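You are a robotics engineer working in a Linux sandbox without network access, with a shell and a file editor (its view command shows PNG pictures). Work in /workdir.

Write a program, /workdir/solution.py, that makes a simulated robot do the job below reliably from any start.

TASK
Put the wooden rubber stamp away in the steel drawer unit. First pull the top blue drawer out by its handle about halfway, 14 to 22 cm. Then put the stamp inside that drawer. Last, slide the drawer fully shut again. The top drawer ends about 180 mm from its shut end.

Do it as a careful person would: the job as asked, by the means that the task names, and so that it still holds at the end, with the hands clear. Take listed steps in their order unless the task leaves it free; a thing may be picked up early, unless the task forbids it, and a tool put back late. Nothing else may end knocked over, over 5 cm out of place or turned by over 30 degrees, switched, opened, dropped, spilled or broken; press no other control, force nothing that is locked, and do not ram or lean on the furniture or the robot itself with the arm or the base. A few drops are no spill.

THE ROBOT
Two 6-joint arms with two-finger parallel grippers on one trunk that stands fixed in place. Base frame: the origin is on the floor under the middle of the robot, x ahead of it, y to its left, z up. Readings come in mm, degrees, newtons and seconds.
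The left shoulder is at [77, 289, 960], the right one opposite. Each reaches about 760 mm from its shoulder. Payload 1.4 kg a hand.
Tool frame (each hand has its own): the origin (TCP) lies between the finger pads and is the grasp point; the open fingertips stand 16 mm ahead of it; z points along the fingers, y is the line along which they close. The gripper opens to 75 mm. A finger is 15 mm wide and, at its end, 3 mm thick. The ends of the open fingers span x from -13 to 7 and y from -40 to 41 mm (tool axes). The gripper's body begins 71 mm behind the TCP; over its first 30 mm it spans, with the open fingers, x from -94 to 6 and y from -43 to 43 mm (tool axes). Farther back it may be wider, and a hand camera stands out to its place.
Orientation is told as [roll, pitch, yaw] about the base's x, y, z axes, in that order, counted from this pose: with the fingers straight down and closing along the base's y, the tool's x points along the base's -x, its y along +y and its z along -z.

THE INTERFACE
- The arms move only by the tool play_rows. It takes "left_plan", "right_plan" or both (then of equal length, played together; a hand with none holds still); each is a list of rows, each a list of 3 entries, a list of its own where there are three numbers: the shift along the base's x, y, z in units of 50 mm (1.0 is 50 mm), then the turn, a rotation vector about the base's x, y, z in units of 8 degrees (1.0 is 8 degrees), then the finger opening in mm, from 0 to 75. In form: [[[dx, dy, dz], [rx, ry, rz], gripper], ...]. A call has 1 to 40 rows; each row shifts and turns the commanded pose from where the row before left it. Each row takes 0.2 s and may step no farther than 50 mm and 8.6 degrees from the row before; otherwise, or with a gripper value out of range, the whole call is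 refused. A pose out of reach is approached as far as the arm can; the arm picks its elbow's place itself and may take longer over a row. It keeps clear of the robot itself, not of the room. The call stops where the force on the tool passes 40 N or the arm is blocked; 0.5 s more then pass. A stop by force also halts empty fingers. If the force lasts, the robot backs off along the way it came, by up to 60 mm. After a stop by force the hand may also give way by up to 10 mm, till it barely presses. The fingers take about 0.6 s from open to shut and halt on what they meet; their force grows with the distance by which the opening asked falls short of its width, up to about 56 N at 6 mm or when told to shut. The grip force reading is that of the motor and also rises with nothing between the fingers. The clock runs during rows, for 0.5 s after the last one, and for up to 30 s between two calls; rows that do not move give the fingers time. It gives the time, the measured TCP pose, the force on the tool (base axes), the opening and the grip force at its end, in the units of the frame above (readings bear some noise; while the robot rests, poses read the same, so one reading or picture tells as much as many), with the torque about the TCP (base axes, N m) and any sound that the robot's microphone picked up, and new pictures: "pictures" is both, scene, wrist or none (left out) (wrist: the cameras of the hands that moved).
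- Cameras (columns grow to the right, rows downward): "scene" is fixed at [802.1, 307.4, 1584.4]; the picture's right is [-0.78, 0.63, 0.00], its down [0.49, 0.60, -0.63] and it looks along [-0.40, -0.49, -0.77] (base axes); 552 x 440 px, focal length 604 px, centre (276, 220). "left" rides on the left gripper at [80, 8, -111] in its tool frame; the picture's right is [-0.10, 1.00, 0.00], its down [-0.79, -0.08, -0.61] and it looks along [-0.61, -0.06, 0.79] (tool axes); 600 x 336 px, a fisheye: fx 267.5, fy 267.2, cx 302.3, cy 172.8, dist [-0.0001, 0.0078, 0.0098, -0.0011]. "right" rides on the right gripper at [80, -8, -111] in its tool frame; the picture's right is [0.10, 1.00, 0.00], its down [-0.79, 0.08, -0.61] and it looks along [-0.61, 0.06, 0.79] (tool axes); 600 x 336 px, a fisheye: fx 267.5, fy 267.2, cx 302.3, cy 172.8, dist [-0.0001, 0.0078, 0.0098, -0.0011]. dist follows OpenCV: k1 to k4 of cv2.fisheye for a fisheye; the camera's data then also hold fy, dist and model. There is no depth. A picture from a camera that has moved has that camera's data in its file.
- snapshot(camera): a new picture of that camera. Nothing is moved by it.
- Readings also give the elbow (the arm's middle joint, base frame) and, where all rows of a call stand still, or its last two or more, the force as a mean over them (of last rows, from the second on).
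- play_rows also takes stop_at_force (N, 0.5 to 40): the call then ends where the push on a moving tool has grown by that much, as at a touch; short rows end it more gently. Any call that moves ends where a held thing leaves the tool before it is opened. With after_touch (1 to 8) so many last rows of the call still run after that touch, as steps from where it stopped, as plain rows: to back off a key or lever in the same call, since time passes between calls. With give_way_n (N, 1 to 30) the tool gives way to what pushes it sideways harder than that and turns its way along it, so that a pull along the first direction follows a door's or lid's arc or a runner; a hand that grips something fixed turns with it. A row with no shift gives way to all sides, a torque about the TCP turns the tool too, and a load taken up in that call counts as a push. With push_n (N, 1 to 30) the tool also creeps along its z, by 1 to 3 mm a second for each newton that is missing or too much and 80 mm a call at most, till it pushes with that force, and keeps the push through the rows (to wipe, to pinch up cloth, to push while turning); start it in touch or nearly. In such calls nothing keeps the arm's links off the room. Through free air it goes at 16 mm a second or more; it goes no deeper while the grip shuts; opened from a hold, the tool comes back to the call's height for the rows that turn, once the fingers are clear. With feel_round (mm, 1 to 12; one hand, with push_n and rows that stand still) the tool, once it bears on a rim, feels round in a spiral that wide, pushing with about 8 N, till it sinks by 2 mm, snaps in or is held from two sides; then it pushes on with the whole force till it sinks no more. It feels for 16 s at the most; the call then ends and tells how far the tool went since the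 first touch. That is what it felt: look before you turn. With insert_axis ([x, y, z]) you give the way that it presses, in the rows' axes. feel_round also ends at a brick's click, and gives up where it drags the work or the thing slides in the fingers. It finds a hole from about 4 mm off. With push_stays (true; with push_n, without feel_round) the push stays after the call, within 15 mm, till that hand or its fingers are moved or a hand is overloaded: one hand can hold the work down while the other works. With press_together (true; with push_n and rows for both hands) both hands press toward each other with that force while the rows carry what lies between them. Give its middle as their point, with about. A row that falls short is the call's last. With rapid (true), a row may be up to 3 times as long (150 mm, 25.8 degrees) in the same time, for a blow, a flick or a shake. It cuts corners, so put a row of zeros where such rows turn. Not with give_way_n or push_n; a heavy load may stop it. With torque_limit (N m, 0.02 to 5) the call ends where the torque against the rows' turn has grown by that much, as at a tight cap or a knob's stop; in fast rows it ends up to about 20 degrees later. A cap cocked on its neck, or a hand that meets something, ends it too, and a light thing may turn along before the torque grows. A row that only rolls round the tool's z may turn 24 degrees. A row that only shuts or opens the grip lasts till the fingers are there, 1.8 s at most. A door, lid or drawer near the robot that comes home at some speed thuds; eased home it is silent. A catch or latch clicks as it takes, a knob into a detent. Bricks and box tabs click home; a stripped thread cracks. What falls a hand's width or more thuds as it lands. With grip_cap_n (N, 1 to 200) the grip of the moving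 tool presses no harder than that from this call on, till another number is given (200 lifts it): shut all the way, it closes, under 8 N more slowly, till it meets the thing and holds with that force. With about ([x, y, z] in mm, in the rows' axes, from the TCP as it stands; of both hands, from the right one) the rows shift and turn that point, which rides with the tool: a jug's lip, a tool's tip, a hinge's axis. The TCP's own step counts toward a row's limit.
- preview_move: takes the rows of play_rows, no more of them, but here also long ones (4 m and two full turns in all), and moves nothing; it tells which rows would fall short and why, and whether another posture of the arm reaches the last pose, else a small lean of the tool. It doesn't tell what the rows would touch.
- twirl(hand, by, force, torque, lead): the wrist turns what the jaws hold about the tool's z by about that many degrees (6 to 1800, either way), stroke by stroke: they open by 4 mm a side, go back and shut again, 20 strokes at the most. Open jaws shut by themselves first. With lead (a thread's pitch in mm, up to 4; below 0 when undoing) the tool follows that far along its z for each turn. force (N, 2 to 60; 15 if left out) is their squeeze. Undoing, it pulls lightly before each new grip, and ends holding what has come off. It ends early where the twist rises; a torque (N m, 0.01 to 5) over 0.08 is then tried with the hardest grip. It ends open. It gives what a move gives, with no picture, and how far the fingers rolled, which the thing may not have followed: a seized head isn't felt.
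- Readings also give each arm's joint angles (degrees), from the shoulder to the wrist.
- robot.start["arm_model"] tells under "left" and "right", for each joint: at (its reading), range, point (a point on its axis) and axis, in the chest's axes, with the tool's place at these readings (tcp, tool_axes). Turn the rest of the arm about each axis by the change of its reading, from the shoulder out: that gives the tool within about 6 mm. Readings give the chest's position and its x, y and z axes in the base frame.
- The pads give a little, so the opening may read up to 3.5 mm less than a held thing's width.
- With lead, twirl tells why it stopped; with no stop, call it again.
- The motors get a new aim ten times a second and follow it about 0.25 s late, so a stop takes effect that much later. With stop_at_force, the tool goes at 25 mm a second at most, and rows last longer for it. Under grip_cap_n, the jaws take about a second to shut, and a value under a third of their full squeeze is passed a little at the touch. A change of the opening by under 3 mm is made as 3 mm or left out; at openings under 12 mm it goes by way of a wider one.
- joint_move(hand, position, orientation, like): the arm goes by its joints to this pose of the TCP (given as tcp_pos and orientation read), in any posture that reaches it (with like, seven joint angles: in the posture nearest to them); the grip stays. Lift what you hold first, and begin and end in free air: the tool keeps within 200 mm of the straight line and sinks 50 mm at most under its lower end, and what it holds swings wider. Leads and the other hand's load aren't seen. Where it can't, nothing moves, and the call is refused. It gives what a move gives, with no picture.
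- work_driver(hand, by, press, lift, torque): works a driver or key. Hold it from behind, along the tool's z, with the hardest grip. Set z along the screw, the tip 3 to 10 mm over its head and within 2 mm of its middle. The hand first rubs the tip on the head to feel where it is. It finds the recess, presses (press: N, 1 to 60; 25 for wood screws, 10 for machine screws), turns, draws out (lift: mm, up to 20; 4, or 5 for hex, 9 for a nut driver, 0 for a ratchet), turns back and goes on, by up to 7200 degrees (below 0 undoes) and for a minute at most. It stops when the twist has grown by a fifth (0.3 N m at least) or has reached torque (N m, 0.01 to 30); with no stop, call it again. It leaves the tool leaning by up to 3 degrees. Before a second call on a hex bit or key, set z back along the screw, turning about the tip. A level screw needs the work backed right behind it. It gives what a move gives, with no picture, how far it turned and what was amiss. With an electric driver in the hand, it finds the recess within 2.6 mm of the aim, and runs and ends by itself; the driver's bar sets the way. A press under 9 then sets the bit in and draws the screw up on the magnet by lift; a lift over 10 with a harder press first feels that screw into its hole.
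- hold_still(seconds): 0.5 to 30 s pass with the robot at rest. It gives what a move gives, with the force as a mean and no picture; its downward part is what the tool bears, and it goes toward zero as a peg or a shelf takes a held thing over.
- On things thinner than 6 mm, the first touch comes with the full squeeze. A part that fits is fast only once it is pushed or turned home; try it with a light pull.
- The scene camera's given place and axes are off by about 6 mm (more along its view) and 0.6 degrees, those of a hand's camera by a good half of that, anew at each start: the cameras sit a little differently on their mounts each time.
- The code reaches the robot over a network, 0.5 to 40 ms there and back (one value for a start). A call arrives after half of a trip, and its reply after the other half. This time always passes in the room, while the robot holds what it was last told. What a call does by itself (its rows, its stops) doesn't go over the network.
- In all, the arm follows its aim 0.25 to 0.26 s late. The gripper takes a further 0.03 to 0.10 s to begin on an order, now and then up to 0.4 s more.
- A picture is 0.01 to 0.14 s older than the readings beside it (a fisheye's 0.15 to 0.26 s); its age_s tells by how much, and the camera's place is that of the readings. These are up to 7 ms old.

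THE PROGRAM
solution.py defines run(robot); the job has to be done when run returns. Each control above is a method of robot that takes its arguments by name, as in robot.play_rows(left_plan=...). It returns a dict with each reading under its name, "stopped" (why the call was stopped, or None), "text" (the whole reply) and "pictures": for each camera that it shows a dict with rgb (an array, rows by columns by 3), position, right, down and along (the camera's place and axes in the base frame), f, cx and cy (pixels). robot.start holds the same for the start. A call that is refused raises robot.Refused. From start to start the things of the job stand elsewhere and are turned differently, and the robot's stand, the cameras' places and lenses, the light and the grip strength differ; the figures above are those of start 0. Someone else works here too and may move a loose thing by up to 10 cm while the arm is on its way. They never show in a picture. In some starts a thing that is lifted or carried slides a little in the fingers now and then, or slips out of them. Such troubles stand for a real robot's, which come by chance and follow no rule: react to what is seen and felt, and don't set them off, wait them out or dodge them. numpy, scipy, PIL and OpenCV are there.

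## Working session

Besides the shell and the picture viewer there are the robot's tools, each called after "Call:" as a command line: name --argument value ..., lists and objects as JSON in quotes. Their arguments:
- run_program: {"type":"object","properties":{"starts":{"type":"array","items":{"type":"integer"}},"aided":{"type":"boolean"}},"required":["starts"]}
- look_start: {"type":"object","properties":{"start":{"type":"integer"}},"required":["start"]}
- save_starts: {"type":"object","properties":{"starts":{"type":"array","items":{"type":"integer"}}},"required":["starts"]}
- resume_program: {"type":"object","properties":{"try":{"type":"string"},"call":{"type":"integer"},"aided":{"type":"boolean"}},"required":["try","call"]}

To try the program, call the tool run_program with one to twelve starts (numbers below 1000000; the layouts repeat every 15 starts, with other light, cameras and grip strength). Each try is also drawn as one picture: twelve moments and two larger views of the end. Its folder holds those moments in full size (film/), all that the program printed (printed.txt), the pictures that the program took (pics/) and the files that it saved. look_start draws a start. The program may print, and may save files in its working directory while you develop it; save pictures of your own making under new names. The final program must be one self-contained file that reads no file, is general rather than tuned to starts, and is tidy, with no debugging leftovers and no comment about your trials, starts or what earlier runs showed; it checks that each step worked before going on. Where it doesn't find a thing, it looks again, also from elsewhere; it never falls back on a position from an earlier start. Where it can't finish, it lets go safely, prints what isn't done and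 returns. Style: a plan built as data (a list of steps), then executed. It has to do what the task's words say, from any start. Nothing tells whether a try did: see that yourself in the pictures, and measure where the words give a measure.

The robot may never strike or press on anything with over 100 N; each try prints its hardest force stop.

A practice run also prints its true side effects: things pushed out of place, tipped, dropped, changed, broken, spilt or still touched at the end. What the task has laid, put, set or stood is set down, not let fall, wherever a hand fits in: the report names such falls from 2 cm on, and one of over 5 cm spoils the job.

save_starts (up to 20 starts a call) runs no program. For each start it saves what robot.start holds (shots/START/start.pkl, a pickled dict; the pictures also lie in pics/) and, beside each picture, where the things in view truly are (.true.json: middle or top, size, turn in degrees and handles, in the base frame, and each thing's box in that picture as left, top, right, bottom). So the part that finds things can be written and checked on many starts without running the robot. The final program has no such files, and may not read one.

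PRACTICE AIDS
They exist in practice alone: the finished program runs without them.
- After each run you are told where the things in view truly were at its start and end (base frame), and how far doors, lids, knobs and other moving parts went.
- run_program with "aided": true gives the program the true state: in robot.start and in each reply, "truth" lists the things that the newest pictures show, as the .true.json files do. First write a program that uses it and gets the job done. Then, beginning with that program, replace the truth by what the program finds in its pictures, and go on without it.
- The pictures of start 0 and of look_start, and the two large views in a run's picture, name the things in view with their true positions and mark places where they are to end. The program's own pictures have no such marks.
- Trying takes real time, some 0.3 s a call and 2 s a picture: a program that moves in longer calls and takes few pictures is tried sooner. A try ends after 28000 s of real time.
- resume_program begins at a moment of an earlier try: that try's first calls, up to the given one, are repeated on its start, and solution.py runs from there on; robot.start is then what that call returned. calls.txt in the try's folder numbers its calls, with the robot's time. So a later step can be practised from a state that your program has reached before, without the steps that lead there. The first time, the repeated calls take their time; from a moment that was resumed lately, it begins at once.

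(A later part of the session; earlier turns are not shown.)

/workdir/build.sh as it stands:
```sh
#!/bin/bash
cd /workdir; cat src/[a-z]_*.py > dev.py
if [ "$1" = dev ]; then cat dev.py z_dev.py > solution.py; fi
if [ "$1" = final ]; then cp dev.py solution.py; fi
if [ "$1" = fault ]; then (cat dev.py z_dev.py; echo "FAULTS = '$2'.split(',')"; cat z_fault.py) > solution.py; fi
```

```bash
cd /workdir && cat sim.py | head -80; ./build.sh dev; OMP_NUM_THREADS=1 timeout 550 python sim.py 0 1 2 3 4 5 6 7 2>&1 | tail -40
```

```text
from off import *
import sys
class Sim:
    class Refused(Exception): pass
    def __init__(s,cell,stamp):
        s.c=cell;s.start=cell.reading;s.cmd={h:tool_pose(s.start,h) for h in HANDS};s.w={h:75. for h in HANDS};s.op=0.;s.stamp=stamp;s.held=None;s.bar=None
        s.t=0;s.calls=0;s.worst={};s.phase='';s.maxop=0;s.boxes=cell.clutter.boxes();s.log=[]
    def note(s,k,v,info):
        k=(s.phase,k)
        if k not in s.worst or v<s.worst[k][0]: s.worst[k]=(v,info)
    def play_rows(s,**k):
        h=[x for x in HANDS if x+'_plan' in k][0];H=s.c.hands[HANDS.index(h)];U=s.c.unit;s.calls+=1;s.t+=.5
        for sh,ro,w in k[h+'_plan']:
            assert np.linalg.norm(sh)<=1 and np.linalg.norm(ro)*8<=8.6,(sh,ro)
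            p=s.cmd[h]=Pose(s.cmd[h].p+50*np.array(sh),turn(np.radians(8*np.array(ro)))@s.cmd[h].R);s.t+=.2
            t=U.inverse()@p;bar=t.inverse()((s.op,t.p[1],BAR_Z));near=abs(bar[2])<22 and abs(t.p[1])<90
            if w==0 and s.w[h]>0 and s.bar is None and s.held is None:
                if near and abs(bar[1])<s.w[h]/2: s.bar=h
                elif np.linalg.norm(s.stamp.pose.p-t.p)<12: s.held=(h,t.inverse()@s.stamp.pose)
            if w>0 and s.bar==h: s.bar=None
            if w>0 and s.held and s.held[0]==h:
                s.held=None;s.stamp=s.stamp._replace(in_drawer=s.stamp.pose.p[2]<700)
            s.w[h]=w
            if s.bar==h: s.w[h]=11.5;s.op=max(0,t.p[0]-4)
            elif near and w==34 and abs(bar[1])<40 and t.p[0]>s.op: s.op=max(s.op,t.p[0]-16)
            elif near and w==0 and abs(bar[1])<40:
                s.op=max(0,min(s.op,t.p[0]-4))
                if t.p[0]<4: t=t.shifted((4-t.p[0])*EX)
            elif w==0 and 690<t.p[2]<728 and s.op-60<t.p[0]<s.op-36: s.op=t.p[0]+36
            if s.held and s.held[0]==h:
                s.w[h]=28;q=t@s.held[1];lo=q(STAMP_POINTS)[:,2].min()
                if lo<FLOOR_Z: t=t.shifted((FLOOR_Z-lo)*EZ);q=t@s.held[1]
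                s.stamp=s.stamp._replace(pose=q)
            s.maxop=max(s.maxop,s.op);s.at=getattr(s,'at',dict(s.cmd));s.at[h]=p=U@t
            q,sl=H.arm.solve(p.p,p.R);s.note('joint',float(sl),h)
            P,_,ra=H.spheres(q,s.w[h]);real=U.inverse()(P)
            s.note('stand',(stand_distance(P)-ra).min(),h)
            O=s.c.partner(H);a,_,d=O.spheres(O.angles(),O.width);s.note('other',((cdist(P,a)-d).min(1)-ra).min(),h)
            n=len(ra)-(3 if H.held is not None else 0)
            for nm,bx in (('unit',unit_boxes(s.op)+well_walls(s.op)),('things',s.boxes)):
                D=np.array([box_distance(real[:n],*b)-ra[:n] for b in bx]);i=np.unravel_index(D.argmin(),D.shape);s.note(nm,D.min(),(int(i[0]),int(i[1]),t.p.round().tolist()))
        r=dict(s.start);r['stopped']=None;r['text']=''
        for g in HANDS:
            p=s.at[g];r[g+'_tcp_pos']=p.p;r[g+'_orientation']=Rotation.from_matrix(p.R@TOOL_DOWN).as_euler('xyz',degrees=True);r[g+'_width']=s.w[g]
        s.log.append((s.phase,h,round(s.t,1),t.p.round().tolist()))
        return r
def floor_add(f,*a):
    P=plane_grid(f.us,f.vs);f.seen[:]=True
    for v in (44,-42,-129): f.marks[np.abs(np.hypot(P[...,0]+140,P[...,1]-v)-28)<8]=.65
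    f.marks[(P[...,0]<-215)&(P[...,1]<40)&(P[...,1]>-150)]=.5
_pp=dev.plan_push
def pp(c,like=None):
    g=_pp(c,like)
    if like is None and SHOW: print('   push',g.hand.name,*[np.round(x,0) for x in g[1:]])
    return g
SHOW=__name__=='__main__';dev.plan_push=pp
def simulate(i,move=(0,0),rest='standing',yaw=None,verbose=False,inside=None,c=None):
    c=c or cell_for(i)[0];st=c.stamp
    R=st.pose.R if yaw is None else turn_deg(EZ,yaw)@dict(RESTS)[rest]
    p=st.pose.p+(*move,0);p[2]=TOP_Z-(STAMP_POINTS@R.T)[:,2].min()
    st=st._replace(pose=Pose(p,R),rest=rest);c.stamp=st
    for h in c.hands: h.shift=np.zeros(3);h.twist=np.eye(3)
    S=Sim(c,st);c.robot=S
    def look(hand,slide=0.,enough=None):
        if slide: c.opening=S.op
        return None,hand.pose()@c.lenses[hand.name].mount,True
    c.look=look;c.look_for_stamp=lambda:S.stamp;dev.find_stamp=lambda *a:S.stamp;dev.follow_stamp=lambda v,cam,g:(g,.9);DrawerFloor.add=floor_add
    ok=True;t0=time.time()
    for st_,ph in zip(dev.PLAN[1:],('open','stow','shut','park')):
        S.phase=ph
        if inside is not None and ph=='stow':
            p=np.array([*inside,FLOOR_Z-(STAMP_POINTS@R.T)[:,2].min()]);S.stamp=st._replace(pose=Pose(p,R),in_drawer=True)
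        attempt(c,ph,st_.act)
        if not attempt(c,ph,st_.check): ok=False;break
    bad={k:(round(float(v[0])),v[1]) for k,v in S.worst.items() if v[0]<{'joint':4,'stand':15,'other':30,'unit':11,'things':14}[k[1]]}
    print(i,np.round(move),rest,yaw,'OK' if ok else 'FAIL '+ph,'op %.0f'%S.maxop,'t %.0f'%S.t,'cpu %.0f'%(time.time()-t0),S.stamp.pose.p.round(),bad,flush=True)
    if verbose:
        for l in S.log:print(l)
    return S
if __name__=='__main__':
   push right 1.0 8.0 0.0 -35.0 19.0 0.0 [  0. 632.]
0 [0 0] standing None OK op 179 t 109 cpu 7 [ 43. 130. 607.] {}
   push right 1.0 4.0 10.0 0.0 19.0 0.0 [  0. 632.]
1 [0 0] standing None OK op 180 t 108 cpu 8 [ 44. 120. 607.] {('open', 'unit'): (8, (2, 29, [191.0, -0.0, 628.0])), ('shut', 'unit'): (6, (2, 49, [186.0, 1.0, 627.0]))}
   push left -1.0 14.0 -20.0 0.0 19.0 0.0 [  0. 632.]
2 [0 0] standing None OK op 179 t 106 cpu 7 [ 43. 130. 607.] {('shut', 'stand'): (15, 'left')}
   push right 1.0 6.0 0.0 -35.0 19.0 0.0 [  0. 632.]
3 [0 0] standing None OK op 179 t 106 cpu 5 [ 43. 130. 607.] {('shut', 'unit'): (10, (2, 45, [185.0, -35.0, 627.0]))}
   push right 1.0 24.0 0.0 -35.0 19.0 0.0 [  0. 632.]
4 [0 0] standing None OK op 179 t 102 cpu 4 [  43. -130.  607.] {}
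   push left 1.0 6.0 0.0 -35.0 19.0 0.0 [  0. 632.]
5 [0 0] standing None OK op 179 t 111 cpu 3 [ 43. 130. 607.] {('shut', 'unit'): (10, (2, 49, [185.0, -35.0, 627.0]))}
   push right 1.0 2.0 0.0 0.0 19.0 50.0 [-26. 711.]
   push right 1.0 18.0 0.0 0.0 19.0 0.0 [  0. 632.]
6 [0 0] standing None OK op 160 t 120 cpu 8 [ 34. 140. 607.] {('open', 'unit'): (2, (2, 37, [171.0, 4.0, 655.0])), ('shut', 'unit'): (-9, (2, 44, [114.0, 0.0, 705.0]))}
   push right 1.0 24.0 -20.0 -35.0 19.0 0.0 [  0. 632.]
7 [0 0] standing None OK op 179 t 106 cpu 6 [ 43. 130. 607.] {}
```

```bash
cd /workdir && ./build.sh fault slip_over
```

```text
(no output)
```

Call:
run_program --starts '[0,1,2,4,6,7]' --aided true

```text
start 0: the program ran to its end; ended at 445 s after 275 calls; force stops 0; side effects: none; picture: runs/029_start0/film.png
truly, at the start (base frame, mm): top drawer middle [528.0, -203.0, 593.0], slid to 0.0 (shut 0.0, open 360.0); rubber stamp middle [583.0, -106.0, 784.0], turned -62.0 degrees
truly, at the end (base frame, mm): top drawer middle [400.0, -75.0, 593.0], slid to 181.2 (shut 0.0, open 360.0); rubber stamp middle [503.0, -299.0, 584.0], turned -68.0 degrees; top drawer top [452.0, -126.0, 545.0], turned -135.0 degrees; red reject tray middle [678.0, -411.0, 780.0], turned -135.0 degrees
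truly, parts that move: top drawer slides from 0 (shut) to 360 (open) mm: 0 at the start, 0 to 181.2 on the way, 181.2 at the end; middle drawer slides from 0 (shut) to 360 (open) mm: 0 at the start, 0 to 0 on the way, 0 at the end; spray bottle trigger turns from 0 (shut) to 20 (open) degrees: -0 at the start, -0 to -0 on the way, -0 at the end; kitchen scale tare button slides from 0 (shut) to 2 (open) mm: -0 at the start, -0 to -0 on the way, -0 at the end
fault: slip_over
put the stamp in the drawer: the stamp slipped from the fingers
put the stamp in the drawer: the stamp isn't seen on the unit or in its drawer
put the stamp in the drawer: the stamp isn't seen on the unit or in its drawer
put the stamp in the drawer: the stamp isn't seen on the unit or in its drawer
put the stamp in the drawer: the stamp isn't seen on the unit or in its drawer
put the stamp in the drawer: the stamp isn't seen on the unit or in its drawer
put the stamp in the drawer: the stamp isn't seen on the unit or in its drawer
put the stamp in the drawer: the stamp isn't seen on the unit or in its drawer
put the stamp in the drawer: the stamp isn't seen on the unit or in its drawer
put the stamp in the drawer: the stamp isn't seen on the unit or in its drawer
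put the stamp in the drawer: the stamp isn't seen on the unit or in its drawer
Not done: put the stamp in the drawer; slide the drawer shut.

start 1: the program ran to its end; ended at 235 s after 150 calls; force stops 0; side effects: stamp was dropped, not set down; rubber stamp was let fall 20 cm into its place; picture: runs/029_start1/film.png
truly, at the start (base frame, mm): top drawer middle [617.0, 30.0, 593.0], slid to 0.0 (shut 0.0, open 360.0); rubber stamp middle [584.0, -84.0, 784.0], turned 114.0 degrees; spray bottle trigger middle [737.0, 205.0, 970.0], turned to -0.0 degrees (shut 0.0, open 20.0); spray bottle middle [774.0, 205.0, 880.0], turned 0.0 degrees; red reject tray middle [764.0, 30.0, 780.0], turned -90.0 degrees
truly, at the end (base frame, mm): top drawer middle [617.0, 30.0, 593.0], slid to -0.0 (shut 0.0, open 360.0)
truly, parts that move: top drawer slides from 0 (shut) to 360 (open) mm: 0 at the start, 0 to 179.4 on the way, -0 at the end; spray bottle trigger turns from 0 (shut) to 20 (open) degrees: -0 at the start, -0 to -0 on the way, -0 at the end; middle drawer slides from 0 (shut) to 360 (open) mm: 0 at the start, 0 to 0 on the way, 0 at the end; kitchen scale tare button slides from 0 (shut) to 2 (open) mm: -0 at the start, -0 to -0 on the way, -0 at the end
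fault: slip_over
put the stamp in the drawer: the stamp slipped from the fingers
The stamp is in the top drawer, and the drawer is shut.

start 2: the program ran to its end; ended at 461 s after 274 calls; force stops 0; side effects: stamp was dropped, not set down; rubber stamp was let fall 24 cm into its place; picture: runs/029_start2/film.png
truly, at the start (base frame, mm): top drawer middle [556.0, 104.0, 593.0], slid to 0.0 (shut 0.0, open 360.0); rubber stamp middle [621.0, 198.0, 784.0], turned -60.0 degrees; spray bottle trigger middle [623.0, 418.0, 970.0], turned to -0.0 degrees (shut 0.0, open 20.0); kitchen scale tare button middle [416.0, 480.0, 769.0], slid to -0.0 (shut 0.0, open 2.0); spray bottle middle [649.0, 444.0, 880.0], turned 45.0 degrees
truly, at the end (base frame, mm): top drawer middle [428.0, -24.0, 593.0], slid to 181.4 (shut 0.0, open 360.0); rubber stamp middle [553.0, -28.0, 567.0], turned 14.0 degrees; top drawer top [480.0, 27.0, 545.0], turned -45.0 degrees; kitchen scale middle [438.0, 580.0, 759.0], turned -45.0 degrees; spray bottle trigger middle [623.0, 418.0, 970.0], turned to -0.0 degrees (shut 0.0, open 20.0); ink pad middle [321.0, 711.0, 758.0], turned -45.0 degrees; spray bottle middle [649.0, 444.0, 880.0], turned 45.0 degrees; belt stop button middle [568.0, 724.0, 813.0], slid to -0.0 (shut 0.0, open 4.0); belt start button middle [528.0, 763.0, 813.0], slid to -0.0 (shut 0.0, open 4.0)
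truly, parts that move: top drawer slides from 0 (shut) to 360 (open) mm: 0 at the start, 0 to 181.4 on the way, 181.4 at the end; spray bottle trigger turns from 0 (shut) to 20 (open) degrees: -0 at the start, -0 to -0 on the way, -0 at the end; kitchen scale tare button slides from 0 (shut) to 2 (open) mm: -0 at the start, -0 to -0 on the way, -0 at the end; belt stop button slides from 0 (shut) to 4 (open) mm: -0 at the start, -0 to -0 on the way, -0 at the end; belt start button slides from 0 (shut) to 4 (open) mm: -0 at the start, -0 to -0 on the way, -0 at the end; belt speed dial turns from 0 (shut) to 180 (open) degrees: 0 at the start, 0 to 0 on the way, 0 at the end; middle drawer slides from 0 (shut) to 360 (open) mm: 0 at the start, 0 to 0 on the way, 0 at the end
fault: slip_over
put the stamp in the drawer: the stamp slipped from the fingers
put the stamp in the drawer: the stamp isn't seen on the unit or in its drawer
put the stamp in the drawer: the stamp isn't seen on the unit or in its drawer
put the stamp in the drawer: the stamp isn't seen on the unit or in its drawer
put the stamp in the drawer: the stamp isn't seen on the unit or in its drawer
put the stamp in the drawer: the stamp isn't seen on the unit or in its drawer
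put the stamp in the drawer: the stamp isn't seen on the unit or in its drawer
put the stamp in the drawer: the stamp isn't seen on the unit or in its drawer
put the stamp in the drawer: the stamp isn't seen on the unit or in its drawer
put the stamp in the drawer: the stamp isn't seen on the unit or in its drawer
put the stamp in the drawer: the stamp isn't seen on the unit or in its drawer
Not done: put the stamp in the drawer; slide the drawer shut.

start 4: the program ran to its end; ended at 178 s after 110 calls; force stops 0; side effects: none; picture: runs/029_start4/film.png
truly, at the start (base frame, mm): top drawer middle [280.0, -417.0, 593.0], slid to 0.0 (shut 0.0, open 360.0); rubber stamp middle [316.0, -353.0, 784.0], turned -91.0 degrees; spray bottle trigger middle [372.0, -643.0, 970.0], turned to -0.0 degrees (shut 0.0, open 20.0); red reject tray middle [197.0, -670.0, 780.0], turned -180.0 degrees; spray bottle middle [372.0, -679.0, 880.0], turned -90.0 degrees
truly, at the end (base frame, mm): top drawer middle [280.0, -417.0, 593.0], slid to -0.0 (shut 0.0, open 360.0); rubber stamp middle [408.0, -368.0, 596.0], turned -76.0 degrees; spray bottle trigger middle [372.0, -643.0, 970.0], turned to -0.0 degrees (shut 0.0, open 20.0); spray bottle middle [372.0, -679.0, 880.0], turned -90.0 degrees; red reject tray middle [197.0, -670.0, 780.0], turned -180.0 degrees; kitchen scale tare button middle [645.0, -584.0, 769.0], slid to -0.0 (shut 0.0, open 2.0)
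truly, parts that move: top drawer slides from 0 (shut) to 360 (open) mm: 0 at the start, 0 to 181.3 on the way, -0 at the end; spray bottle trigger turns from 0 (shut) to 20 (open) degrees: -0 at the start, -0 to -0 on the way, -0 at the end; kitchen scale tare button slides from 0 (shut) to 2 (open) mm: -0 at the start, -0 to -0 on the way, -0 at the end; middle drawer slides from 0 (shut) to 360 (open) mm: 0 at the start, 0 to 0 on the way, 0 at the end
fault: slip_over
put the stamp in the drawer: the stamp slipped from the fingers
The stamp is in the top drawer, and the drawer is shut.

start 6: the program ran to its end; ended at 265 s after 159 calls; force stops 1, the hardest at 41 N; side effects: stamp was dropped, not set down; rubber stamp was let fall 19 cm into its place; picture: runs/029_start6/film.png
truly, at the start (base frame, mm): top drawer middle [567.0, 80.0, 593.0], slid to 0.0 (shut 0.0, open 360.0); rubber stamp middle [491.0, -40.0, 784.0], turned 155.0 degrees; spray bottle trigger middle [693.0, 255.0, 970.0], turned to -0.0 degrees (shut 0.0, open 20.0); spray bottle middle [729.0, 255.0, 880.0], turned 0.0 degrees; red reject tray middle [720.0, 80.0, 780.0], turned -90.0 degrees
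truly, at the end (base frame, mm): top drawer middle [567.0, 80.0, 593.0], slid to -0.0 (shut 0.0, open 360.0); rubber stamp middle [530.0, -50.0, 561.0], turned -176.0 degrees; spray bottle trigger middle [693.0, 255.0, 970.0], turned to -0.0 degrees (shut 0.0, open 20.0)
truly, parts that move: top drawer slides from 0 (shut) to 360 (open) mm: 0 at the start, 0 to 166.7 on the way, -0 at the end; spray bottle trigger turns from 0 (shut) to 20 (open) degrees: -0 at the start, -0 to -0 on the way, -0 at the end; middle drawer slides from 0 (shut) to 360 (open) mm: 0 at the start, 0 to 0 on the way, 0 at the end; kitchen scale tare button slides from 0 (shut) to 2 (open) mm: -0 at the start, -0 to -0 on the way, -0 at the end
fault: slip_over
put the stamp in the drawer: the right hand didn't get there (it fell short)
put the stamp in the drawer: the stamp slipped from the fingers
put the stamp in the drawer: the right hand didn't get there (stopped in row 8 (right hand): the force on the tool passed its limit at 41 N (the readings are from after the stop); the commanded pose is now the measured one)
The stamp is in the top drawer, and the drawer is shut.

start 7: the program ran to its end; ended at 127 s after 69 calls; force stops 0; side effects: stamp was dropped, not set down; rubber stamp was let fall 23 cm into its place; picture: runs/029_start7/film.png
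truly, at the start (base frame, mm): top drawer middle [563.0, -167.0, 593.0], slid to 0.0 (shut 0.0, open 360.0); rubber stamp middle [485.0, -170.0, 784.0], turned 28.0 degrees
truly, at the end (base frame, mm): top drawer middle [563.0, -167.0, 593.0], slid to -0.0 (shut 0.0, open 360.0); rubber stamp middle [466.0, -285.0, 561.0], turned 125.0 degrees
truly, parts that move: top drawer slides from 0 (shut) to 360 (open) mm: 0 at the start, 0 to 180.6 on the way, -0 at the end; middle drawer slides from 0 (shut) to 360 (open) mm: 0 at the start, 0 to 0 on the way, 0 at the end; spray bottle trigger turns from 0 (shut) to 20 (open) degrees: -0 at the start, -0 to -0 on the way, -0 at the end
fault: slip_over
put the stamp in the drawer: the stamp slipped from the fingers
put the stamp in the drawer: neither hand can take the stamp to the drawer
The stamp is in the top drawer, and the drawer is shut.
```

```bash
cd /workdir && for s in 0 4; do echo == $s; awk '/FAULT/{p=1} /plan_push/{p=0} p' runs/029_start$s/trace.txt | cut -c1-210 | head -70; done
```

```text
== 0
  FAULT slip_over
44 r t77.4 at [ 25.8 133.9 831.3] lag [ 0.4  0.2 -2.2] 0.4d F [-0.1 -2.9 -1.2] w 0.0 op 181.2  
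  LOOK 45 True n49 s0.57 m0.62 op 174.8 true 181.2 shift [-9.7  3.6 -3.4] twist [3.  4.7 2.8] 1.2s
PRINT put the stamp in the drawer: the stamp slipped from the fingers
46 r t79.3 at [ 20.4 131.1 830.4] lag [-0.2  0.2 -0.3] 0.1d F [0.  0.  0.8] w 0.0 op 181.2  
  plan_view ['right', (array([ 70.7, 147.7, 840. ]), 'z', [0.0, 0.0, -1.0], 'x', [0.17, 0.98, 0.0])] 0.0s
  route 0.0s
47 r t81.1 at [ 70.4 147.3 837.7] lag [-0.4 -0.5 -2.3] 0.5d F [ 0.4 -2.4 -2.6] w 0.0 op 181.2  
48 r t81.8 at [ 70.6 147.3 837.6] lag [-0.1 -0.5 -2.4] 0.5d F [-0.1 -2.2 -1.5] w 0.0 op 181.2  
  LOOK 49 True n97 s0.78 m0.65 op 178.5 true 181.2 shift [-14.8  -0.1  -5. ] twist [3.  2.  2.7] 0.7s
  STAMP scene None true [-229.8   85.6  584. ] 0.0s
  plan_view ['right', (array([-173.4,   47.6,  880. ]), 'z', [-0.04, -0.25, -0.97], 'x', [0.17, 0.95, -0.26])] 0.0s
  route 0.0s
51 r t85.5 at [-172.1   49.2  880.6] lag [1.3 1.6 0.6] 0.4d F [ 4.6  4.  -1. ] w 0.0 op 181.2  
52 r t86.3 at [-172.1   49.1  880.7] lag [1.2 1.6 0.7] 0.4d F [ 3.6  3.9 -0.3] w 0.0 op 181.2  
  LOOK 53 True n46 s0.63 m0.93 op 178.5 true 181.2 shift [-4.9  0.5  8.5] twist [1.9 1.4 2.5] 0.8s
  STAMP right None true [-229.8   85.6  584. ] 0.0s
  plan_view ['right', (array([-205.9,   41.8,  880. ]), 'z', [0.13, -0.22, -0.97], 'x', [-0.48, 0.84, -0.26])] 0.0s
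  route 0.0s
54 r t89.2 at [-205.4   41.8  882.1] lag [ 0.5 -0.   2.1] 0.5d F [ 2.3  1.2 -0.8] w 0.0 op 181.2  
55 r t89.9 at [-205.7   41.8  882. ] lag [ 0.2 -0.   2. ] 0.4d F [3.  1.6 0.8] w 0.0 op 181.2  
  LOOK 56 True n97 s0.87 m0.83 op 178.5 true 181.2 shift [-2.4  4.4  1.2] twist [ 1.  -0.2  2.3] 0.8s
  STAMP right None true [-229.8   85.6  584. ] 0.0s
  plan_view ['right', (array([ 46.5,   0. , 840. ]), 'z', [0.0, 0.0, -1.0], 'x', [-1.0, 0.0, 0.0])] 0.0s
  route 2.0s
57 r t95.6 at [ 46.   -0.4 836.9] lag [-0.5 -0.4 -3.1] 0.6d F [ 0.3 -3.6  0.1] w 0.0 op 181.2  
58 r t96.3 at [ 46.   1. 836.] lag [-0.5  1.  -4. ] 0.7d F [-0.7 -4.1  0.1] w 0.0 op 181.2  
  LOOK 59 True n69 s0.74 m0.70 op 178.5 true 181.2 shift [-6.9  1.4 -0.4] twist [1.9 3.2 2.7] 0.8s
  STAMP right None true [-229.8   85.6  584. ] 0.0s
  plan_view ['right', (array([-216.6,  142.7,  880. ]), 'z', [-0.04, -0.25, -0.97], 'x', [0.17, 0.95, -0.26])] 0.0s
  route 1.6s
60 r t102.8 at [-213.9  144.7  874.9] lag [ 2.6  2.  -5.1] 0.8d F [-0.4 -1.4 -1.1] w 0.0 op 181.2  
61 r t103.5 at [-213.9  144.7  874.9] lag [ 2.6  2.  -5.1] 0.8d F [-0.4 -0.9 -1.2] w 0.0 op 181.2  
  LOOK 62 True n74 s0.77 m0.95 op 178.5 true 181.2 shift [-6.2  1.8 11.4] twist [1.1 0.6 2.7] 0.8s
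  STAMP right None true [-229.8   85.6  584. ] 0.0s
  plan_view ['right', (array([ 29.2,  98.5, 840. ]), 'z', [0.0, 0.0, -1.0], 'x', [-0.17, 0.98, 0.0])] 0.0s
  route 1.6s
63 r t108.6 at [ 29.3  98.9 839.9] lag [ 0.2  0.5 -0.1] 0.4d F [-0.1  0.9  1.3] w 0.0 op 181.2  
64 r t109.3 at [ 29.4  98.9 839.9] lag [ 0.2  0.4 -0.1] 0.4d F [-0.6 -0.9  0.3] w 0.0 op 181.2  
  LOOK 65 True n66 s0.67 m0.91 op 178.5 true 181.2 shift [-13.5   5.7  -5.2] twist [1.6 0.8 2.9] 0.9s
  STAMP right None true [-229.8   85.6  584. ] 0.0s
  plan_view ['right', (array([-141.7,    0. ,  880. ]), 'z', [0.0, 0.0, -1.0], 'x', [-0.5, 0.87, 0.0])] 0.0s
  route 1.7s
66 r t114.4 at [-139.8   -0.5  882.6] lag [ 1.9 -0.5  2.6] 0.5d F [ 5.1 11.2 -1.8] w 0.0 op 181.2  
67 r t115.2 at [-140.1   -0.3  882.8] lag [ 1.6 -0.3  2.8] 0.5d F [ 3.8  5.9 -1.9] w 0.0 op 181.2  
  LOOK 68 True n42 s0.58 m0.84 op 178.5 true 181.2 shift [-29.9  -3.6  -2.3] twist [ 1.4 -3.   3.4] 1.0s
  STAMP right None true [-229.8   85.6  584. ] 0.0s
PRINT put the stamp in the drawer: the stamp isn't seen on the unit or in its drawer
69 r t116.9 at [-155.9   -9.4  884.1] lag [ 0.6  0.1 -1.6] 0.2d F [-2.3 -4.9  1.4] w 0.0 op 181.2  
70 r t117.6 at [-155.9   -9.3  884. ] lag [ 0.6  0.3 -1.7] 0.3d F [-1.9 -4.4  0.7] w 0.0 op 181.2  
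  LOOK 71 True n47 s0.61 m0.87 op 178.5 true 181.2 shift [-30.   -4.2  -2.8] twist [ 1.7 -3.1  3.5] 0.5s
  STAMP right None true [-229.8   85.6  584. ] 0.0s
  STAMP scene None true [-229.8   85.6  584. ] 0.0s
  plan_view ['right', (array([-193. ,   21.2,  880. ]), 'z', [0.2, -0.17, -0.97], 'x', [-0.74, 0.62, -0.26])] 0.0s
  route 0.0s
73 r t120.0 at [-191.7   22.6  874.3] lag [ 1.3  1.4 -5.7] 1.1d F [-5.7 -8.2  0.3] w 0.0 op 181.2  
74 r t120.7 at [-191.6   22.9  874.1] lag [ 1.4  1.7 -5.9] 1.1d F [-1.3 -0.6  0.5] w 0.0 op 181.2  
  LOOK 75 True n32 s0.52 m0.67 op 178.5 true 181.2 shift [-28.3  -4.5  -1. ] twist [ 2.  -2.5  5.1] 0.5s
  STAMP right None true [-229.8   85.6  584. ] 0.0s
  plan_view ['right', (array([-255.7,   62.1,  930. ]), 'z', [0.2, -0.17, -0.97], 'x', [-0.74, 0.62, -0.26])] 0.0s
  route 0.0s
76 r t122.8 at [-254.5   63.6  931.4] lag [1.3 1.5 1.4] 0.5d F [ 8.1  6.6 -3.8] w 0.0 op 181.2  
77 r t123.5 at [-254.6   63.5  931.9] lag [1.1 1.4 1.9] 0.6d F [ 4.6  4.4 -1.6] w 0.0 op 181.2  
  LOOK 78 True n37 s0.58 m0.64 op 178.5 true 181.2 shift [-27.5  -6.    0. ] twist [ 1.5 -2.5  4.7] 0.7s
  STAMP right None true [-229.8   85.6  584. ] 0.0s
  plan_view ['right', (array([ 46.5,   0. , 840. ]), 'z', [0.0, 0.0, -1.0], 'x', [-1.0, 0.0, 0.0])] 0.0s
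  route 0.0s
79 r t127.3 at [ 47.1   0.6 835.9] lag [ 0.6  0.6 -4.1] 0.9d F [ 0.3 -3.4 -0.5] w 0.0 op 181.2  
80 r t128.1 at [ 47.2   0.6 836. ] lag [ 0.6  0.6 -4. ] 0.9d F [-0.4 -3.2 -1.1] w 0.0 op 181.2  
  LOOK 81 True n46 s0.65 m0.66 op 178.5 true 181.2 shift [-17.1  -7.3 -12.3] twist [ 2.3 -1.6  3. ] 0.9s
== 4
  FAULT slip_over
38 r t64.7 at [ 47.6 -52.7 830.1] lag [-0.9  0.9 -0.8] 0.2d F [-1.2  3.8  0. ] w 0.0 op 181.2  
  LOOK 39 True n69 s0.80 m0.92 op 183.0 true 181.2 shift [ 1.8 -4.3 -2.7] twist [-1.7  1.7  0.6] 1.2s
PRINT put the stamp in the drawer: the stamp slipped from the fingers
40 r t66.7 at [ 51.9 -53.8 830.3] lag [ 0.1 -0.1  0.1] 0.0d F [-0.5  0.7  0.3] w 0.0 op 181.2  
  plan_view ['right', (array([ 95.7,  17.1, 880. ]), 'z', [0.0, 0.0, -1.0], 'x', [0.94, 0.34, 0.0])] 0.0s
  route 0.0s
41 r t69.8 at [ 96.1  15.4 878.9] lag [ 0.4 -1.7 -1.1] 0.4d F [-0.3 -1.9 -0.5] w 0.0 op 181.2  
42 r t70.5 at [ 96.1  15.4 878.9] lag [ 0.4 -1.7 -1.1] 0.4d F [ 0.2 -2.9 -0.2] w 0.0 op 181.2  
  LOOK 43 True n73 s0.62 m0.55 op 183.3 true 181.2 shift [-1.9 -1.2  2.7] twist [-2.9  0.2  0.8] 1.2s
  STAMP scene None true [ 46. -56. 596.] 0.4s
  plan_view ['right', (array([-91., -33., 930.]), 'z', [-0.24, 0.09, -0.97], 'x', [0.91, -0.33, -0.26])] 0.0s
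  route 0.0s
45 r t74.6 at [-88.7 -31.1 928.6] lag [ 2.2  2.  -1.4] 0.7d F [ 1.   3.  -2.3] w 0.0 op 181.2  
46 r t75.4 at [-88.7 -31.2 928.6] lag [ 2.2  1.9 -1.4] 0.8d F [ 0.3  2.  -1.1] w 0.0 op 181.2  
  LOOK 47 True n38 s0.73 m0.00 op 183.3 true 181.2 shift [-4.   0.2  2. ] twist [-2.2  1.4  1.2] 0.8s
  STAMP right None true [ 46. -56. 596.] 0.0s
  plan_view ['right', (array([-105.1,   64.3,  880. ]), 'z', [0.0, 0.0, -1.0], 'x', [0.77, 0.64, 0.0])] 0.0s
  route 0.0s
48 r t79.1 at [-105.6   62.1  880.2] lag [-0.5 -2.2  0.2] 0.4d F [ 1.4 -1.9  2.3] w 0.0 op 181.2  
49 r t79.8 at [-105.7   62.2  880.2] lag [-0.6 -2.1  0.2] 0.4d F [ 1.1 -2.6  1.3] w 0.0 op 181.2  
  LOOK 50 True n59 s0.74 m0.67 op 183.3 true 181.2 shift [-0.9  4.8  4.5] twist [-0.9  3.1  0.8] 0.8s
  STAMP right (array([ 47.5, -55.1, 584. ]), 'standing', True, 0.9, 1.0) true [ 46. -56. 596.] 0.5s
  plan_pick ['right', ('z', [-0.0, -0.34, -0.94], 'x', [0.0, 0.94, -0.34])] 0.6s
  route 0.0s
51 r t84.3 at [ 47.1 -51.1 795.7] lag [-0.4  2.8  0.7] 0.8d F [-2.3  3.1  0.7] w 0.0 op 181.2  
52 r t85.7 at [ 46.8 -51.4 795.9] lag [-0.7  2.5  0.9] 0.7d F [-1.4  2.4  0.6] w 49.9 op 181.2  
53 r t86.4 at [ 46.8 -51.4 795.9] lag [-0.7  2.5  0.9] 0.7d F [-1.1  1.   1.5] w 49.9 op 181.2  
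  LOOK 54 True n69 s0.89 m0.95 op 183.3 true 181.2 shift [1.2 3.7 2.8] twist [-2.1  1.4  0.2] 0.9s
  STAMP right (array([ 45.9, -54.3, 584.7]), 'standing', True, 0.92, 0.81) true [ 46. -56. 596.] 0.3s
55 r t89.7 at [ 47.  -56.2 723. ] lag [ 0.5 -0.8  1.9] 0.7d F [ 0.1 -0.2  1.8] w 49.9 op 181.2  
56 r t90.4 at [ 47.  -56.2 723. ] lag [ 0.5 -0.8  1.9] 0.6d F [-0.3  0.4  1.5] w 49.9 op 181.2  
  LOOK 57 True n64 s0.92 m0.99 op 183.3 true 181.2 shift [0.3 4.2 1.9] twist [-2.1  1.   0.3] 0.5s
  STAMP right (array([ 46. , -51.1, 588.3]), 'standing', True, 0.93, 0.99) true [ 46. -56. 596.] 0.2s
58 r t92.7 at [ 44.4 -48.9 680.6] lag [-1.2  0.3  1.8] 0.6d F [-2.1  1.   3.1] w 49.9 op 181.2  
59 r t93.4 at [ 44.4 -49.  680.6] lag [-1.2  0.2  1.8] 0.6d F [-0.8  2.1  3.5] w 49.9 op 181.2  
  LOOK 60 True n31 s0.91 m0.82 op 183.3 true 181.2 shift [-5.4  4.2  1.1] twist [-2.3  0.2  0.7] 0.5s
  STAMP right (array([ 42.9, -52.9, 587.7]), 'standing', True, 0.91, 1.0) true [ 46. -56. 596.] 0.3s
61 r t96.3 at [ 43.3 -51.4 605.6] lag [-0.6 -0.1  2.8] 0.5d F [-0.8  1.7  2.4] w 49.9 op 181.2  
62 r t97.0 at [ 43.3 -51.4 605.6] lag [-0.6 -0.1  2.8] 0.5d F [-1.6  0.9  2.3] w 49.9 op 181.2  
  LOOK 63 False n0 s0.00 m0.00 op 183.3 true 181.2 shift [-5.4  4.2  1.1] twist [-2.3  0.2  0.7] 0.1s
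  FOLLOW [ 42.3 -54.3 591.1] ov 0.75 in tool [-5.5 -2.4 -7.5] tilt 1.6 true [ 46. -56. 596.] 0.0s
64 r t97.9 at [ 37.  -51.6 608.2] lag [ 0.4  2.8 -3.5] 0.8d F [ 1.7 -1.  -4.5] w 49.9 op 181.2  
65 r t98.7 at [ 38.3 -51.6 608. ] lag [-1.6  3.5 -3.9] 0.9d F [-0.3 -1.1 -2.8] w 49.9 op 181.2  
66 r t99.8 at [ 38.3 -51.5 608. ] lag [-1.6  3.6 -3.9] 1.0d F [0.7 0.1 0. ] w 28.5 op 181.2  
67 r t103.9 at [ 38.6 -50.  831. ] lag [-0.7  3.6 -4.4] 1.1d F [-0.7 -0.3 -2.7] w 28.5 op 181.2  
68 r t104.7 at [ 38.6 -50.  831. ] lag [-0.7  3.6 -4.4] 1.1d F [-0.6 -0.1 -2.9] w 28.5 op 181.2  
  LOOK 69 True n65 s0.78 m0.72 op 183.3 true 181.2 shift [-0.5 -0.1  3.3] twist [-2.3  0.5  0.7] 1.6s
  FOLLOW [ 43.1 -57.1 815.6] ov 0.83 in tool [-4.3 -4.2 -5.3] tilt 4.3 true [ 41. -53. 819.] 0.0s
  plan_set_down [(array([  45.4, -127.1,  602.9]), 'z', [-0.01, -0.34, -0.94], 'x', [0.0, 0.94, -0.34]), 0.88, 1.4] 0.1s
  plan_carry 30 0.0s
70 r t108.4 at [  46.5 -125.   833.1] lag [1.1 2.1 1.2] 0.3d F [-0.3  4.5 -0.8] w 28.5 op 181.2  
71 r t109.1 at [  46.5 -125.1  833.2] lag [1.1 2.  1.3] 0.3d F [-1.1  3.2 -0.4] w 28.5 op 181.2  
  LOOK 72 True n55 s0.76 m0.72 op 183.3 true 181.2 shift [ 0.4 -1.9  3.5] twist [-2.3  0.7  0.8] 1.0s
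  FOLLOW [  46.6 -129.2  815.8] ov 0.85 in tool [-3.2 -3.6 -5.4] tilt 3.5 true [  45. -123.  819.] 0.0s
73 r t112.3 at [  43.6 -124.4  751.9] lag [ 1.  -0.8  3. ] 0.4d F [0.4 0.9 2. ] w 28.5 op 181.2  
74 r t113.0 at [  43.6 -124.4  751.9] lag [ 1.  -0.8  3. ] 0.4d F [0.6 0.  1. ] w 28.5 op 181.2  
  LOOK 75 True n61 s0.76 m0.64 op 183.3 true 181.2 shift [-0.1 -1.7  1.6] twist [-2.3  0.8  0.7] 0.9s
  FOLLOW [  41.9 -125.2  733.8] ov 0.84 in tool [-3.  -3.2 -6.7] tilt 2.1 true [  41. -121.  738.] 0.0s
76 r t116.0 at [  44.3 -123.4  682.1] lag [-0.2  3.4  1.9] 0.7d F [-1.7  3.   2.2] w 28.5 op 181.2  
77 r t116.7 at [  44.3 -123.4  682.1] lag [-0.2  3.4  1.9] 0.7d F [-1.   2.2  2. ] w 28.5 op 181.2  
  LOOK 78 True n18 s0.69 m0.80 op 183.3 true 181.2 shift [-5.4 -1.5  0.9] twist [-2.2  0.   0.8] 0.9s
  FOLLOW [  39.5 -124.1  664.9] ov 0.85 in tool [-3.  -2.4 -6.7] tilt 3.3 true [  42. -120.  670.] 0.0s
79 r t119.3 at [  47.2 -126.6  628.6] lag [-0.4  2.7  2.9] 0.5d F [-1.4  1.   1.3] w 28.5 op 181.2  
80 r t120.2 at [  47.7 -126.9  617. ] lag [0.1 2.5 2.8] 0.5d F [-0.2  1.3  1.9] w 28.5 op 181.2  
81 r t121.3 at [  48.1 -127.4  613.5] lag [0.5 2.  3.3] 0.5d F [-0.   1.2  3.5] w 28.5 op 181.2  
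82 r t122.5 at [  48.  -128.   609.8] lag [0.4 1.4 3.6] 0.5d F [-0.6  2.   2.4] w 28.5 op 181.2  
83 r t123.6 at [  48.5 -128.7  607.5] lag [0.9 0.7 5.3] 0.5d F [-0.4  2.2  4.3] w 28.5 op 181.2  
84 r t124.7 at [  48.6 -129.3  607.4] lag [1.  0.1 9.2] 0.4d F [-1.6  2.7  8.3] w 28.5 op 181.2  
85 r t125.5 at [  48.7 -129.9  607.8] lag [ 0.1 -0.6  0.4] 0.0d F [-0.3 -0.8 -0.7] w 28.5 op 181.2  
```

```bash
cd /workdir && grep -E "STAMP|FOLLOW|FAULT" runs/029_start0/trace.txt | cut -c1-170 | head -16; for s in 1 2 6 7; do echo == $s; awk '/FAULT/{p=1} /plan_push/{p=0} p' runs/029_start$s/trace.txt | grep -vE "^ *route" | cut -c1-190 | grep -E "STAMP|PRINT|plan_|FOLLOW|stopped|leant|FAULT" | head -40; done
```

```text
  STAMP scene (array([-150.9, -107. ,  783.4]), 'standing', False, 0.92, 1.0) true [-149.9 -107.5  784. ] 0.2s
  STAMP scene (array([-150.8, -107.3,  784. ]), 'standing', False, 0.92, 1.0) true [-149.9 -107.5  784. ] 0.3s
  STAMP right (array([-146.6, -107.2,  780.6]), 'standing', False, 0.92, 1.0) true [-149.9 -107.5  784. ] 0.4s
  STAMP right (array([-146.4, -105.5,  782.3]), 'standing', False, 0.94, 1.0) true [-149.9 -107.5  784. ] 0.5s
  FOLLOW [-147.4 -105.5  781.2] ov 0.95 in tool [-2.6  3.3 -4.4] tilt 2.0 true [-149.9 -107.5  784. ] 0.0s
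  FOLLOW [-144.7 -102.6  813.1] ov 0.96 in tool [-4.7  1.4 -4. ] tilt 1.9 true [-148.5 -104.7  817. ] 0.0s
  FAULT slip_over
  STAMP scene None true [-229.8   85.6  584. ] 0.0s
  STAMP right None true [-229.8   85.6  584. ] 0.0s
  STAMP right None true [-229.8   85.6  584. ] 0.0s
  STAMP right None true [-229.8   85.6  584. ] 0.0s
  STAMP right None true [-229.8   85.6  584. ] 0.0s
  STAMP right None true [-229.8   85.6  584. ] 0.0s
  STAMP right None true [-229.8   85.6  584. ] 0.0s
  STAMP right None true [-229.8   85.6  584. ] 0.0s
  STAMP scene None true [-229.8   85.6  584. ] 0.0s
== 1
  FAULT slip_over
PRINT put the stamp in the drawer: the stamp slipped from the fingers
  plan_view ['right', (array([122.2, 129.9, 840. ]), 'z', [0.0, 0.0, -1.0], 'x', [0.5, 0.87, 0.0])] 0.0s
  STAMP scene None true [ 32. 124. 584.] 0.3s
  plan_view ['left', (array([-70.8, -93.1, 880. ]), 'z', [-0.2, 0.17, -0.97], 'x', [0.74, -0.62, -0.26])] 0.0s
  STAMP left (array([ 36.7, 128.7, 583.1]), 'standing', True, 0.89, 1.0) true [ 32. 124. 584.] 1.1s
  plan_pick ['left', ('z', [-0.14, 0.34, -0.93], 'x', [-0.0, -0.94, -0.34])] 0.2s
  STAMP left (array([ 33.6, 122. , 582.6]), 'standing', True, 0.95, 0.92) true [ 32. 124. 584.] 0.2s
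  STAMP left (array([ 33.7, 121.6, 582.7]), 'standing', True, 0.95, 1.0) true [ 32. 124. 584.] 0.2s
  STAMP left (array([ 30.5, 123.7, 582.2]), 'standing', True, 0.94, 1.0) true [ 32. 124. 584.] 0.3s
  FOLLOW [ 31.8 127.  582.5] ov 0.88 in tool [-4.8 -0.9 -5.4] tilt 0.0 true [ 32. 124. 584.] 0.0s
  FOLLOW [ 34.1 131.  816.9] ov 0.90 in tool [-3.4 -2.1 -4.8] tilt 2.4 true [ 32. 129. 816.] 0.0s
  plan_set_down [(array([ 42.7, 126.6, 602.1]), 'z', [-0.15, 0.35, -0.93], 'x', [-0.0, -0.94, -0.35]), 1.25, 1.4] 0.1s
  plan_carry 30 0.0s
  FOLLOW [ 49.9 128.5 803. ] ov 0.90 in tool [-3.9 -2.2 -4.2] tilt 2.4 true [ 47. 127. 803.] 0.0s
  FOLLOW [ 48.6 129.1 730.3] ov 0.90 in tool [-4.2 -2.2 -4.4] tilt 2.2 true [ 46. 127. 731.] 0.0s
  FOLLOW [ 42.3 129.5 659.9] ov 0.90 in tool [-4.6 -2.3 -3.8] tilt 2.3 true [ 43. 126. 663.] 0.0s
  STAMP left (array([ 43.3, 132.5, 582.6]), 'standing', True, 0.94, 0.84) true [ 41. 134. 584.] 0.2s
== 2
  FAULT slip_over
PRINT put the stamp in the drawer: the stamp slipped from the fingers
  plan_view ['left', (array([ 32.2, -98.5, 840. ]), 'z', [0.0, 0.0, -1.0], 'x', [-0.17, -0.98, 0.0])] 0.0s
  STAMP scene (array([-74. ,  96. , 576.5]), 'on its end', True, 0.7, 0.5) true [-84.1  91.2 567. ] 0.5s
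  plan_view ['left', (array([-173.4,  -47.6,  880. ]), 'z', [-0.04, 0.25, -0.97], 'x', [0.17, -0.95, -0.26])] 0.0s
  STAMP left None true [-84.1  91.2 567. ] 0.0s
  plan_view ['left', (array([-205.9,  -41.8,  880. ]), 'z', [0.13, 0.22, -0.97], 'x', [-0.48, -0.84, -0.26])] 0.0s
  STAMP left None true [-84.1  91.2 567. ] 0.0s
  plan_view ['left', (array([ 48.4,   0. , 840. ]), 'z', [0.0, 0.0, -1.0], 'x', [-1.0, 0.0, 0.0])] 0.0s
  STAMP left None true [-84.1  91.2 567. ] 0.0s
  plan_view ['left', (array([-216.6, -142.7,  880. ]), 'z', [-0.04, 0.25, -0.97], 'x', [0.17, -0.95, -0.26])] 0.0s
  STAMP left None true [-84.1  91.2 567. ] 0.0s
  plan_view ['left', (array([ 31. , -98.5, 840. ]), 'z', [0.0, 0.0, -1.0], 'x', [-0.17, -0.98, 0.0])] 0.0s
  STAMP left None true [-84.1  91.2 567. ] 0.0s
  plan_view ['left', (array([-117.6,  -41.8,  930. ]), 'z', [-0.13, 0.22, -0.97], 'x', [0.48, -0.84, -0.26])] 0.0s
  STAMP left None true [-84.1  91.2 567. ] 0.9s
PRINT put the stamp in the drawer: the stamp isn't seen on the unit or in its drawer
  STAMP left None true [-84.1  91.2 567. ] 1.2s
  STAMP scene (array([-74.1,  96.6, 577.2]), 'on its end', True, 0.71, 0.55) true [-84.1  91.2 567. ] 0.5s
  plan_view ['left', (array([-73.3, -70.2, 880. ]), 'z', [-0.2, 0.17, -0.97], 'x', [0.74, -0.62, -0.26])] 0.0s
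  STAMP left None true [-84.1  91.2 567. ] 0.6s
  plan_view ['left', (array([-109.3, -125.5,  930. ]), 'z', [-0.13, 0.22, -0.97], 'x', [0.48, -0.84, -0.26])] 0.0s
  STAMP left None true [-84.1  91.2 567. ] 0.0s
  plan_view ['left', (array([  74.4, -147.7,  840. ]), 'z', [0.0, 0.0, -1.0], 'x', [0.17, -0.98, 0.0])] 0.0s
  STAMP left None true [-84.1  91.2 567. ] 0.4s
  plan_view ['left', (array([-216.6, -142.7,  880. ]), 'z', [-0.04, 0.25, -0.97], 'x', [0.17, -0.95, -0.26])] 0.0s
  STAMP left None true [-84.1  91.2 567. ] 0.0s
  plan_view ['left', (array([ 48.4,   0. , 840. ]), 'z', [0.0, 0.0, -1.0], 'x', [-1.0, 0.0, 0.0])] 0.0s
  STAMP left None true [-84.1  91.2 567. ] 0.0s
  plan_view ['left', (array([-165.9,  -41.8,  880. ]), 'z', [0.13, 0.22, -0.97], 'x', [-0.48, -0.84, -0.26])] 0.0s
  STAMP left None true [-84.1  91.2 567. ] 0.0s
PRINT put the stamp in the drawer: the stamp isn't seen on the unit or in its drawer
  plan_view ['left', (array([ 48.4,   0. , 840. ]), 'z', [0.0, 0.0, -1.0], 'x', [-1.0, 0.0, 0.0])] 0.0s
  STAMP scene (array([-73.5,  95.1, 576.8]), 'on its end', True, 0.72, 0.51) true [-84.1  91.2 567. ] 0.4s
  plan_view ['left', (array([-190.1,  -47.6,  880. ]), 'z', [0.04, 0.25, -0.97], 'x', [-0.17, -0.95, -0.26])] 0.0s
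  STAMP left None true [-84.1  91.2 567. ] 0.0s
  plan_view ['left', (array([-254.2, -125.5,  880. ]), 'z', [0.13, 0.22, -0.97], 'x', [-0.48, -0.84, -0.26])] 0.0s
  STAMP left None true [-84.1  91.2 567. ] 0.0s
  plan_view ['left', (array([ 49.2,   0. , 840. ]), 'z', [0.0, 0.0, -1.0], 'x', [-1.0, 0.0, 0.0])] 0.0s
  STAMP left None true [-84.1  91.2 567. ] 0.0s
== 6
  FAULT slip_over
PRINT put the stamp in the drawer: the stamp slipped from the fingers
  plan_view ['left', (array([ 89.5, -86.6, 840. ]), 'z', [0.0, 0.0, -1.0], 'x', [0.5, -0.87, 0.0])] 0.0s
  STAMP scene None true [ 19. 130. 561.] 0.0s
  plan_view ['left', (array([-91., -33., 930.]), 'z', [-0.24, 0.09, -0.97], 'x', [0.91, -0.33, -0.26])] 0.0s
  STAMP left (array([ 28.5, 167.9, 561.5]), 'on its side', True, 0.85, 0.57) true [ 19. 130. 561.] 0.6s
  plan_view ['left', (array([ 41.5, 127.2, 840. ]), 'z', [0.0, 0.0, -1.0], 'x', [0.77, -0.64, 0.0])] 0.0s
  STAMP left (array([  9. , 136.6, 561.6]), 'on its side', True, 0.89, 1.0) true [ 19. 130. 561.] 0.3s
  plan_pick ['right', ('z', [-0.2, 0.1, -0.98], 'x', [-0.41, 0.9, 0.17])] 0.3s
  STAMP right (array([ 20.8, 133.6, 560.1]), 'on its side', True, 0.9, 1.0) true [ 19. 130. 561.] 0.6s
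  STAMP right (array([ 18.9, 133.7, 560.5]), 'on its side', True, 0.92, 1.0) true [ 19. 130. 561.] 0.2s
  STAMP right (array([ 20.1, 134.3, 559.7]), 'on its side', True, 0.92, 1.0) true [ 22. 130. 561.] 0.2s
106 r t169.6 at [ 20.5 113.  632.2] lag [0. 0. 0.] 0.0d F [-0.8 -0.3  0.7] w 49.9 op 166.7 stopped in row 8 (right hand): the force on the tool passed its limit at 41 N (the readings are fro
PRINT put the stamp in the drawer: the right hand didn't get there (stopped in row 8 (right hand): the force on the tool passed its limit at 41 N (the readings are from after the stop); the 
  STAMP right (array([ 23.5, 135.8, 560.5]), 'on its side', True, 0.91, 1.0) true [ 23. 130. 561.] 0.7s
== 7
  FAULT slip_over
PRINT put the stamp in the drawer: the stamp slipped from the fingers
  plan_view ['right', (array([ 22.2, 147.7, 840. ]), 'z', [0.0, 0.0, -1.0], 'x', [-0.17, 0.98, 0.0])] 0.0s
  STAMP scene (array([-20.8, 151.9, 560.5]), 'on its side', True, 0.75, 0.99) true [-14.1 152.7 561. ] 0.3s
PRINT put the stamp in the drawer: neither hand can take the stamp to the drawer
  STAMP right (array([-17.3, 146.7, 557.5]), 'on its side', True, 0.74, 1.0) true [-14.1 152.7 561. ] 0.8s
```

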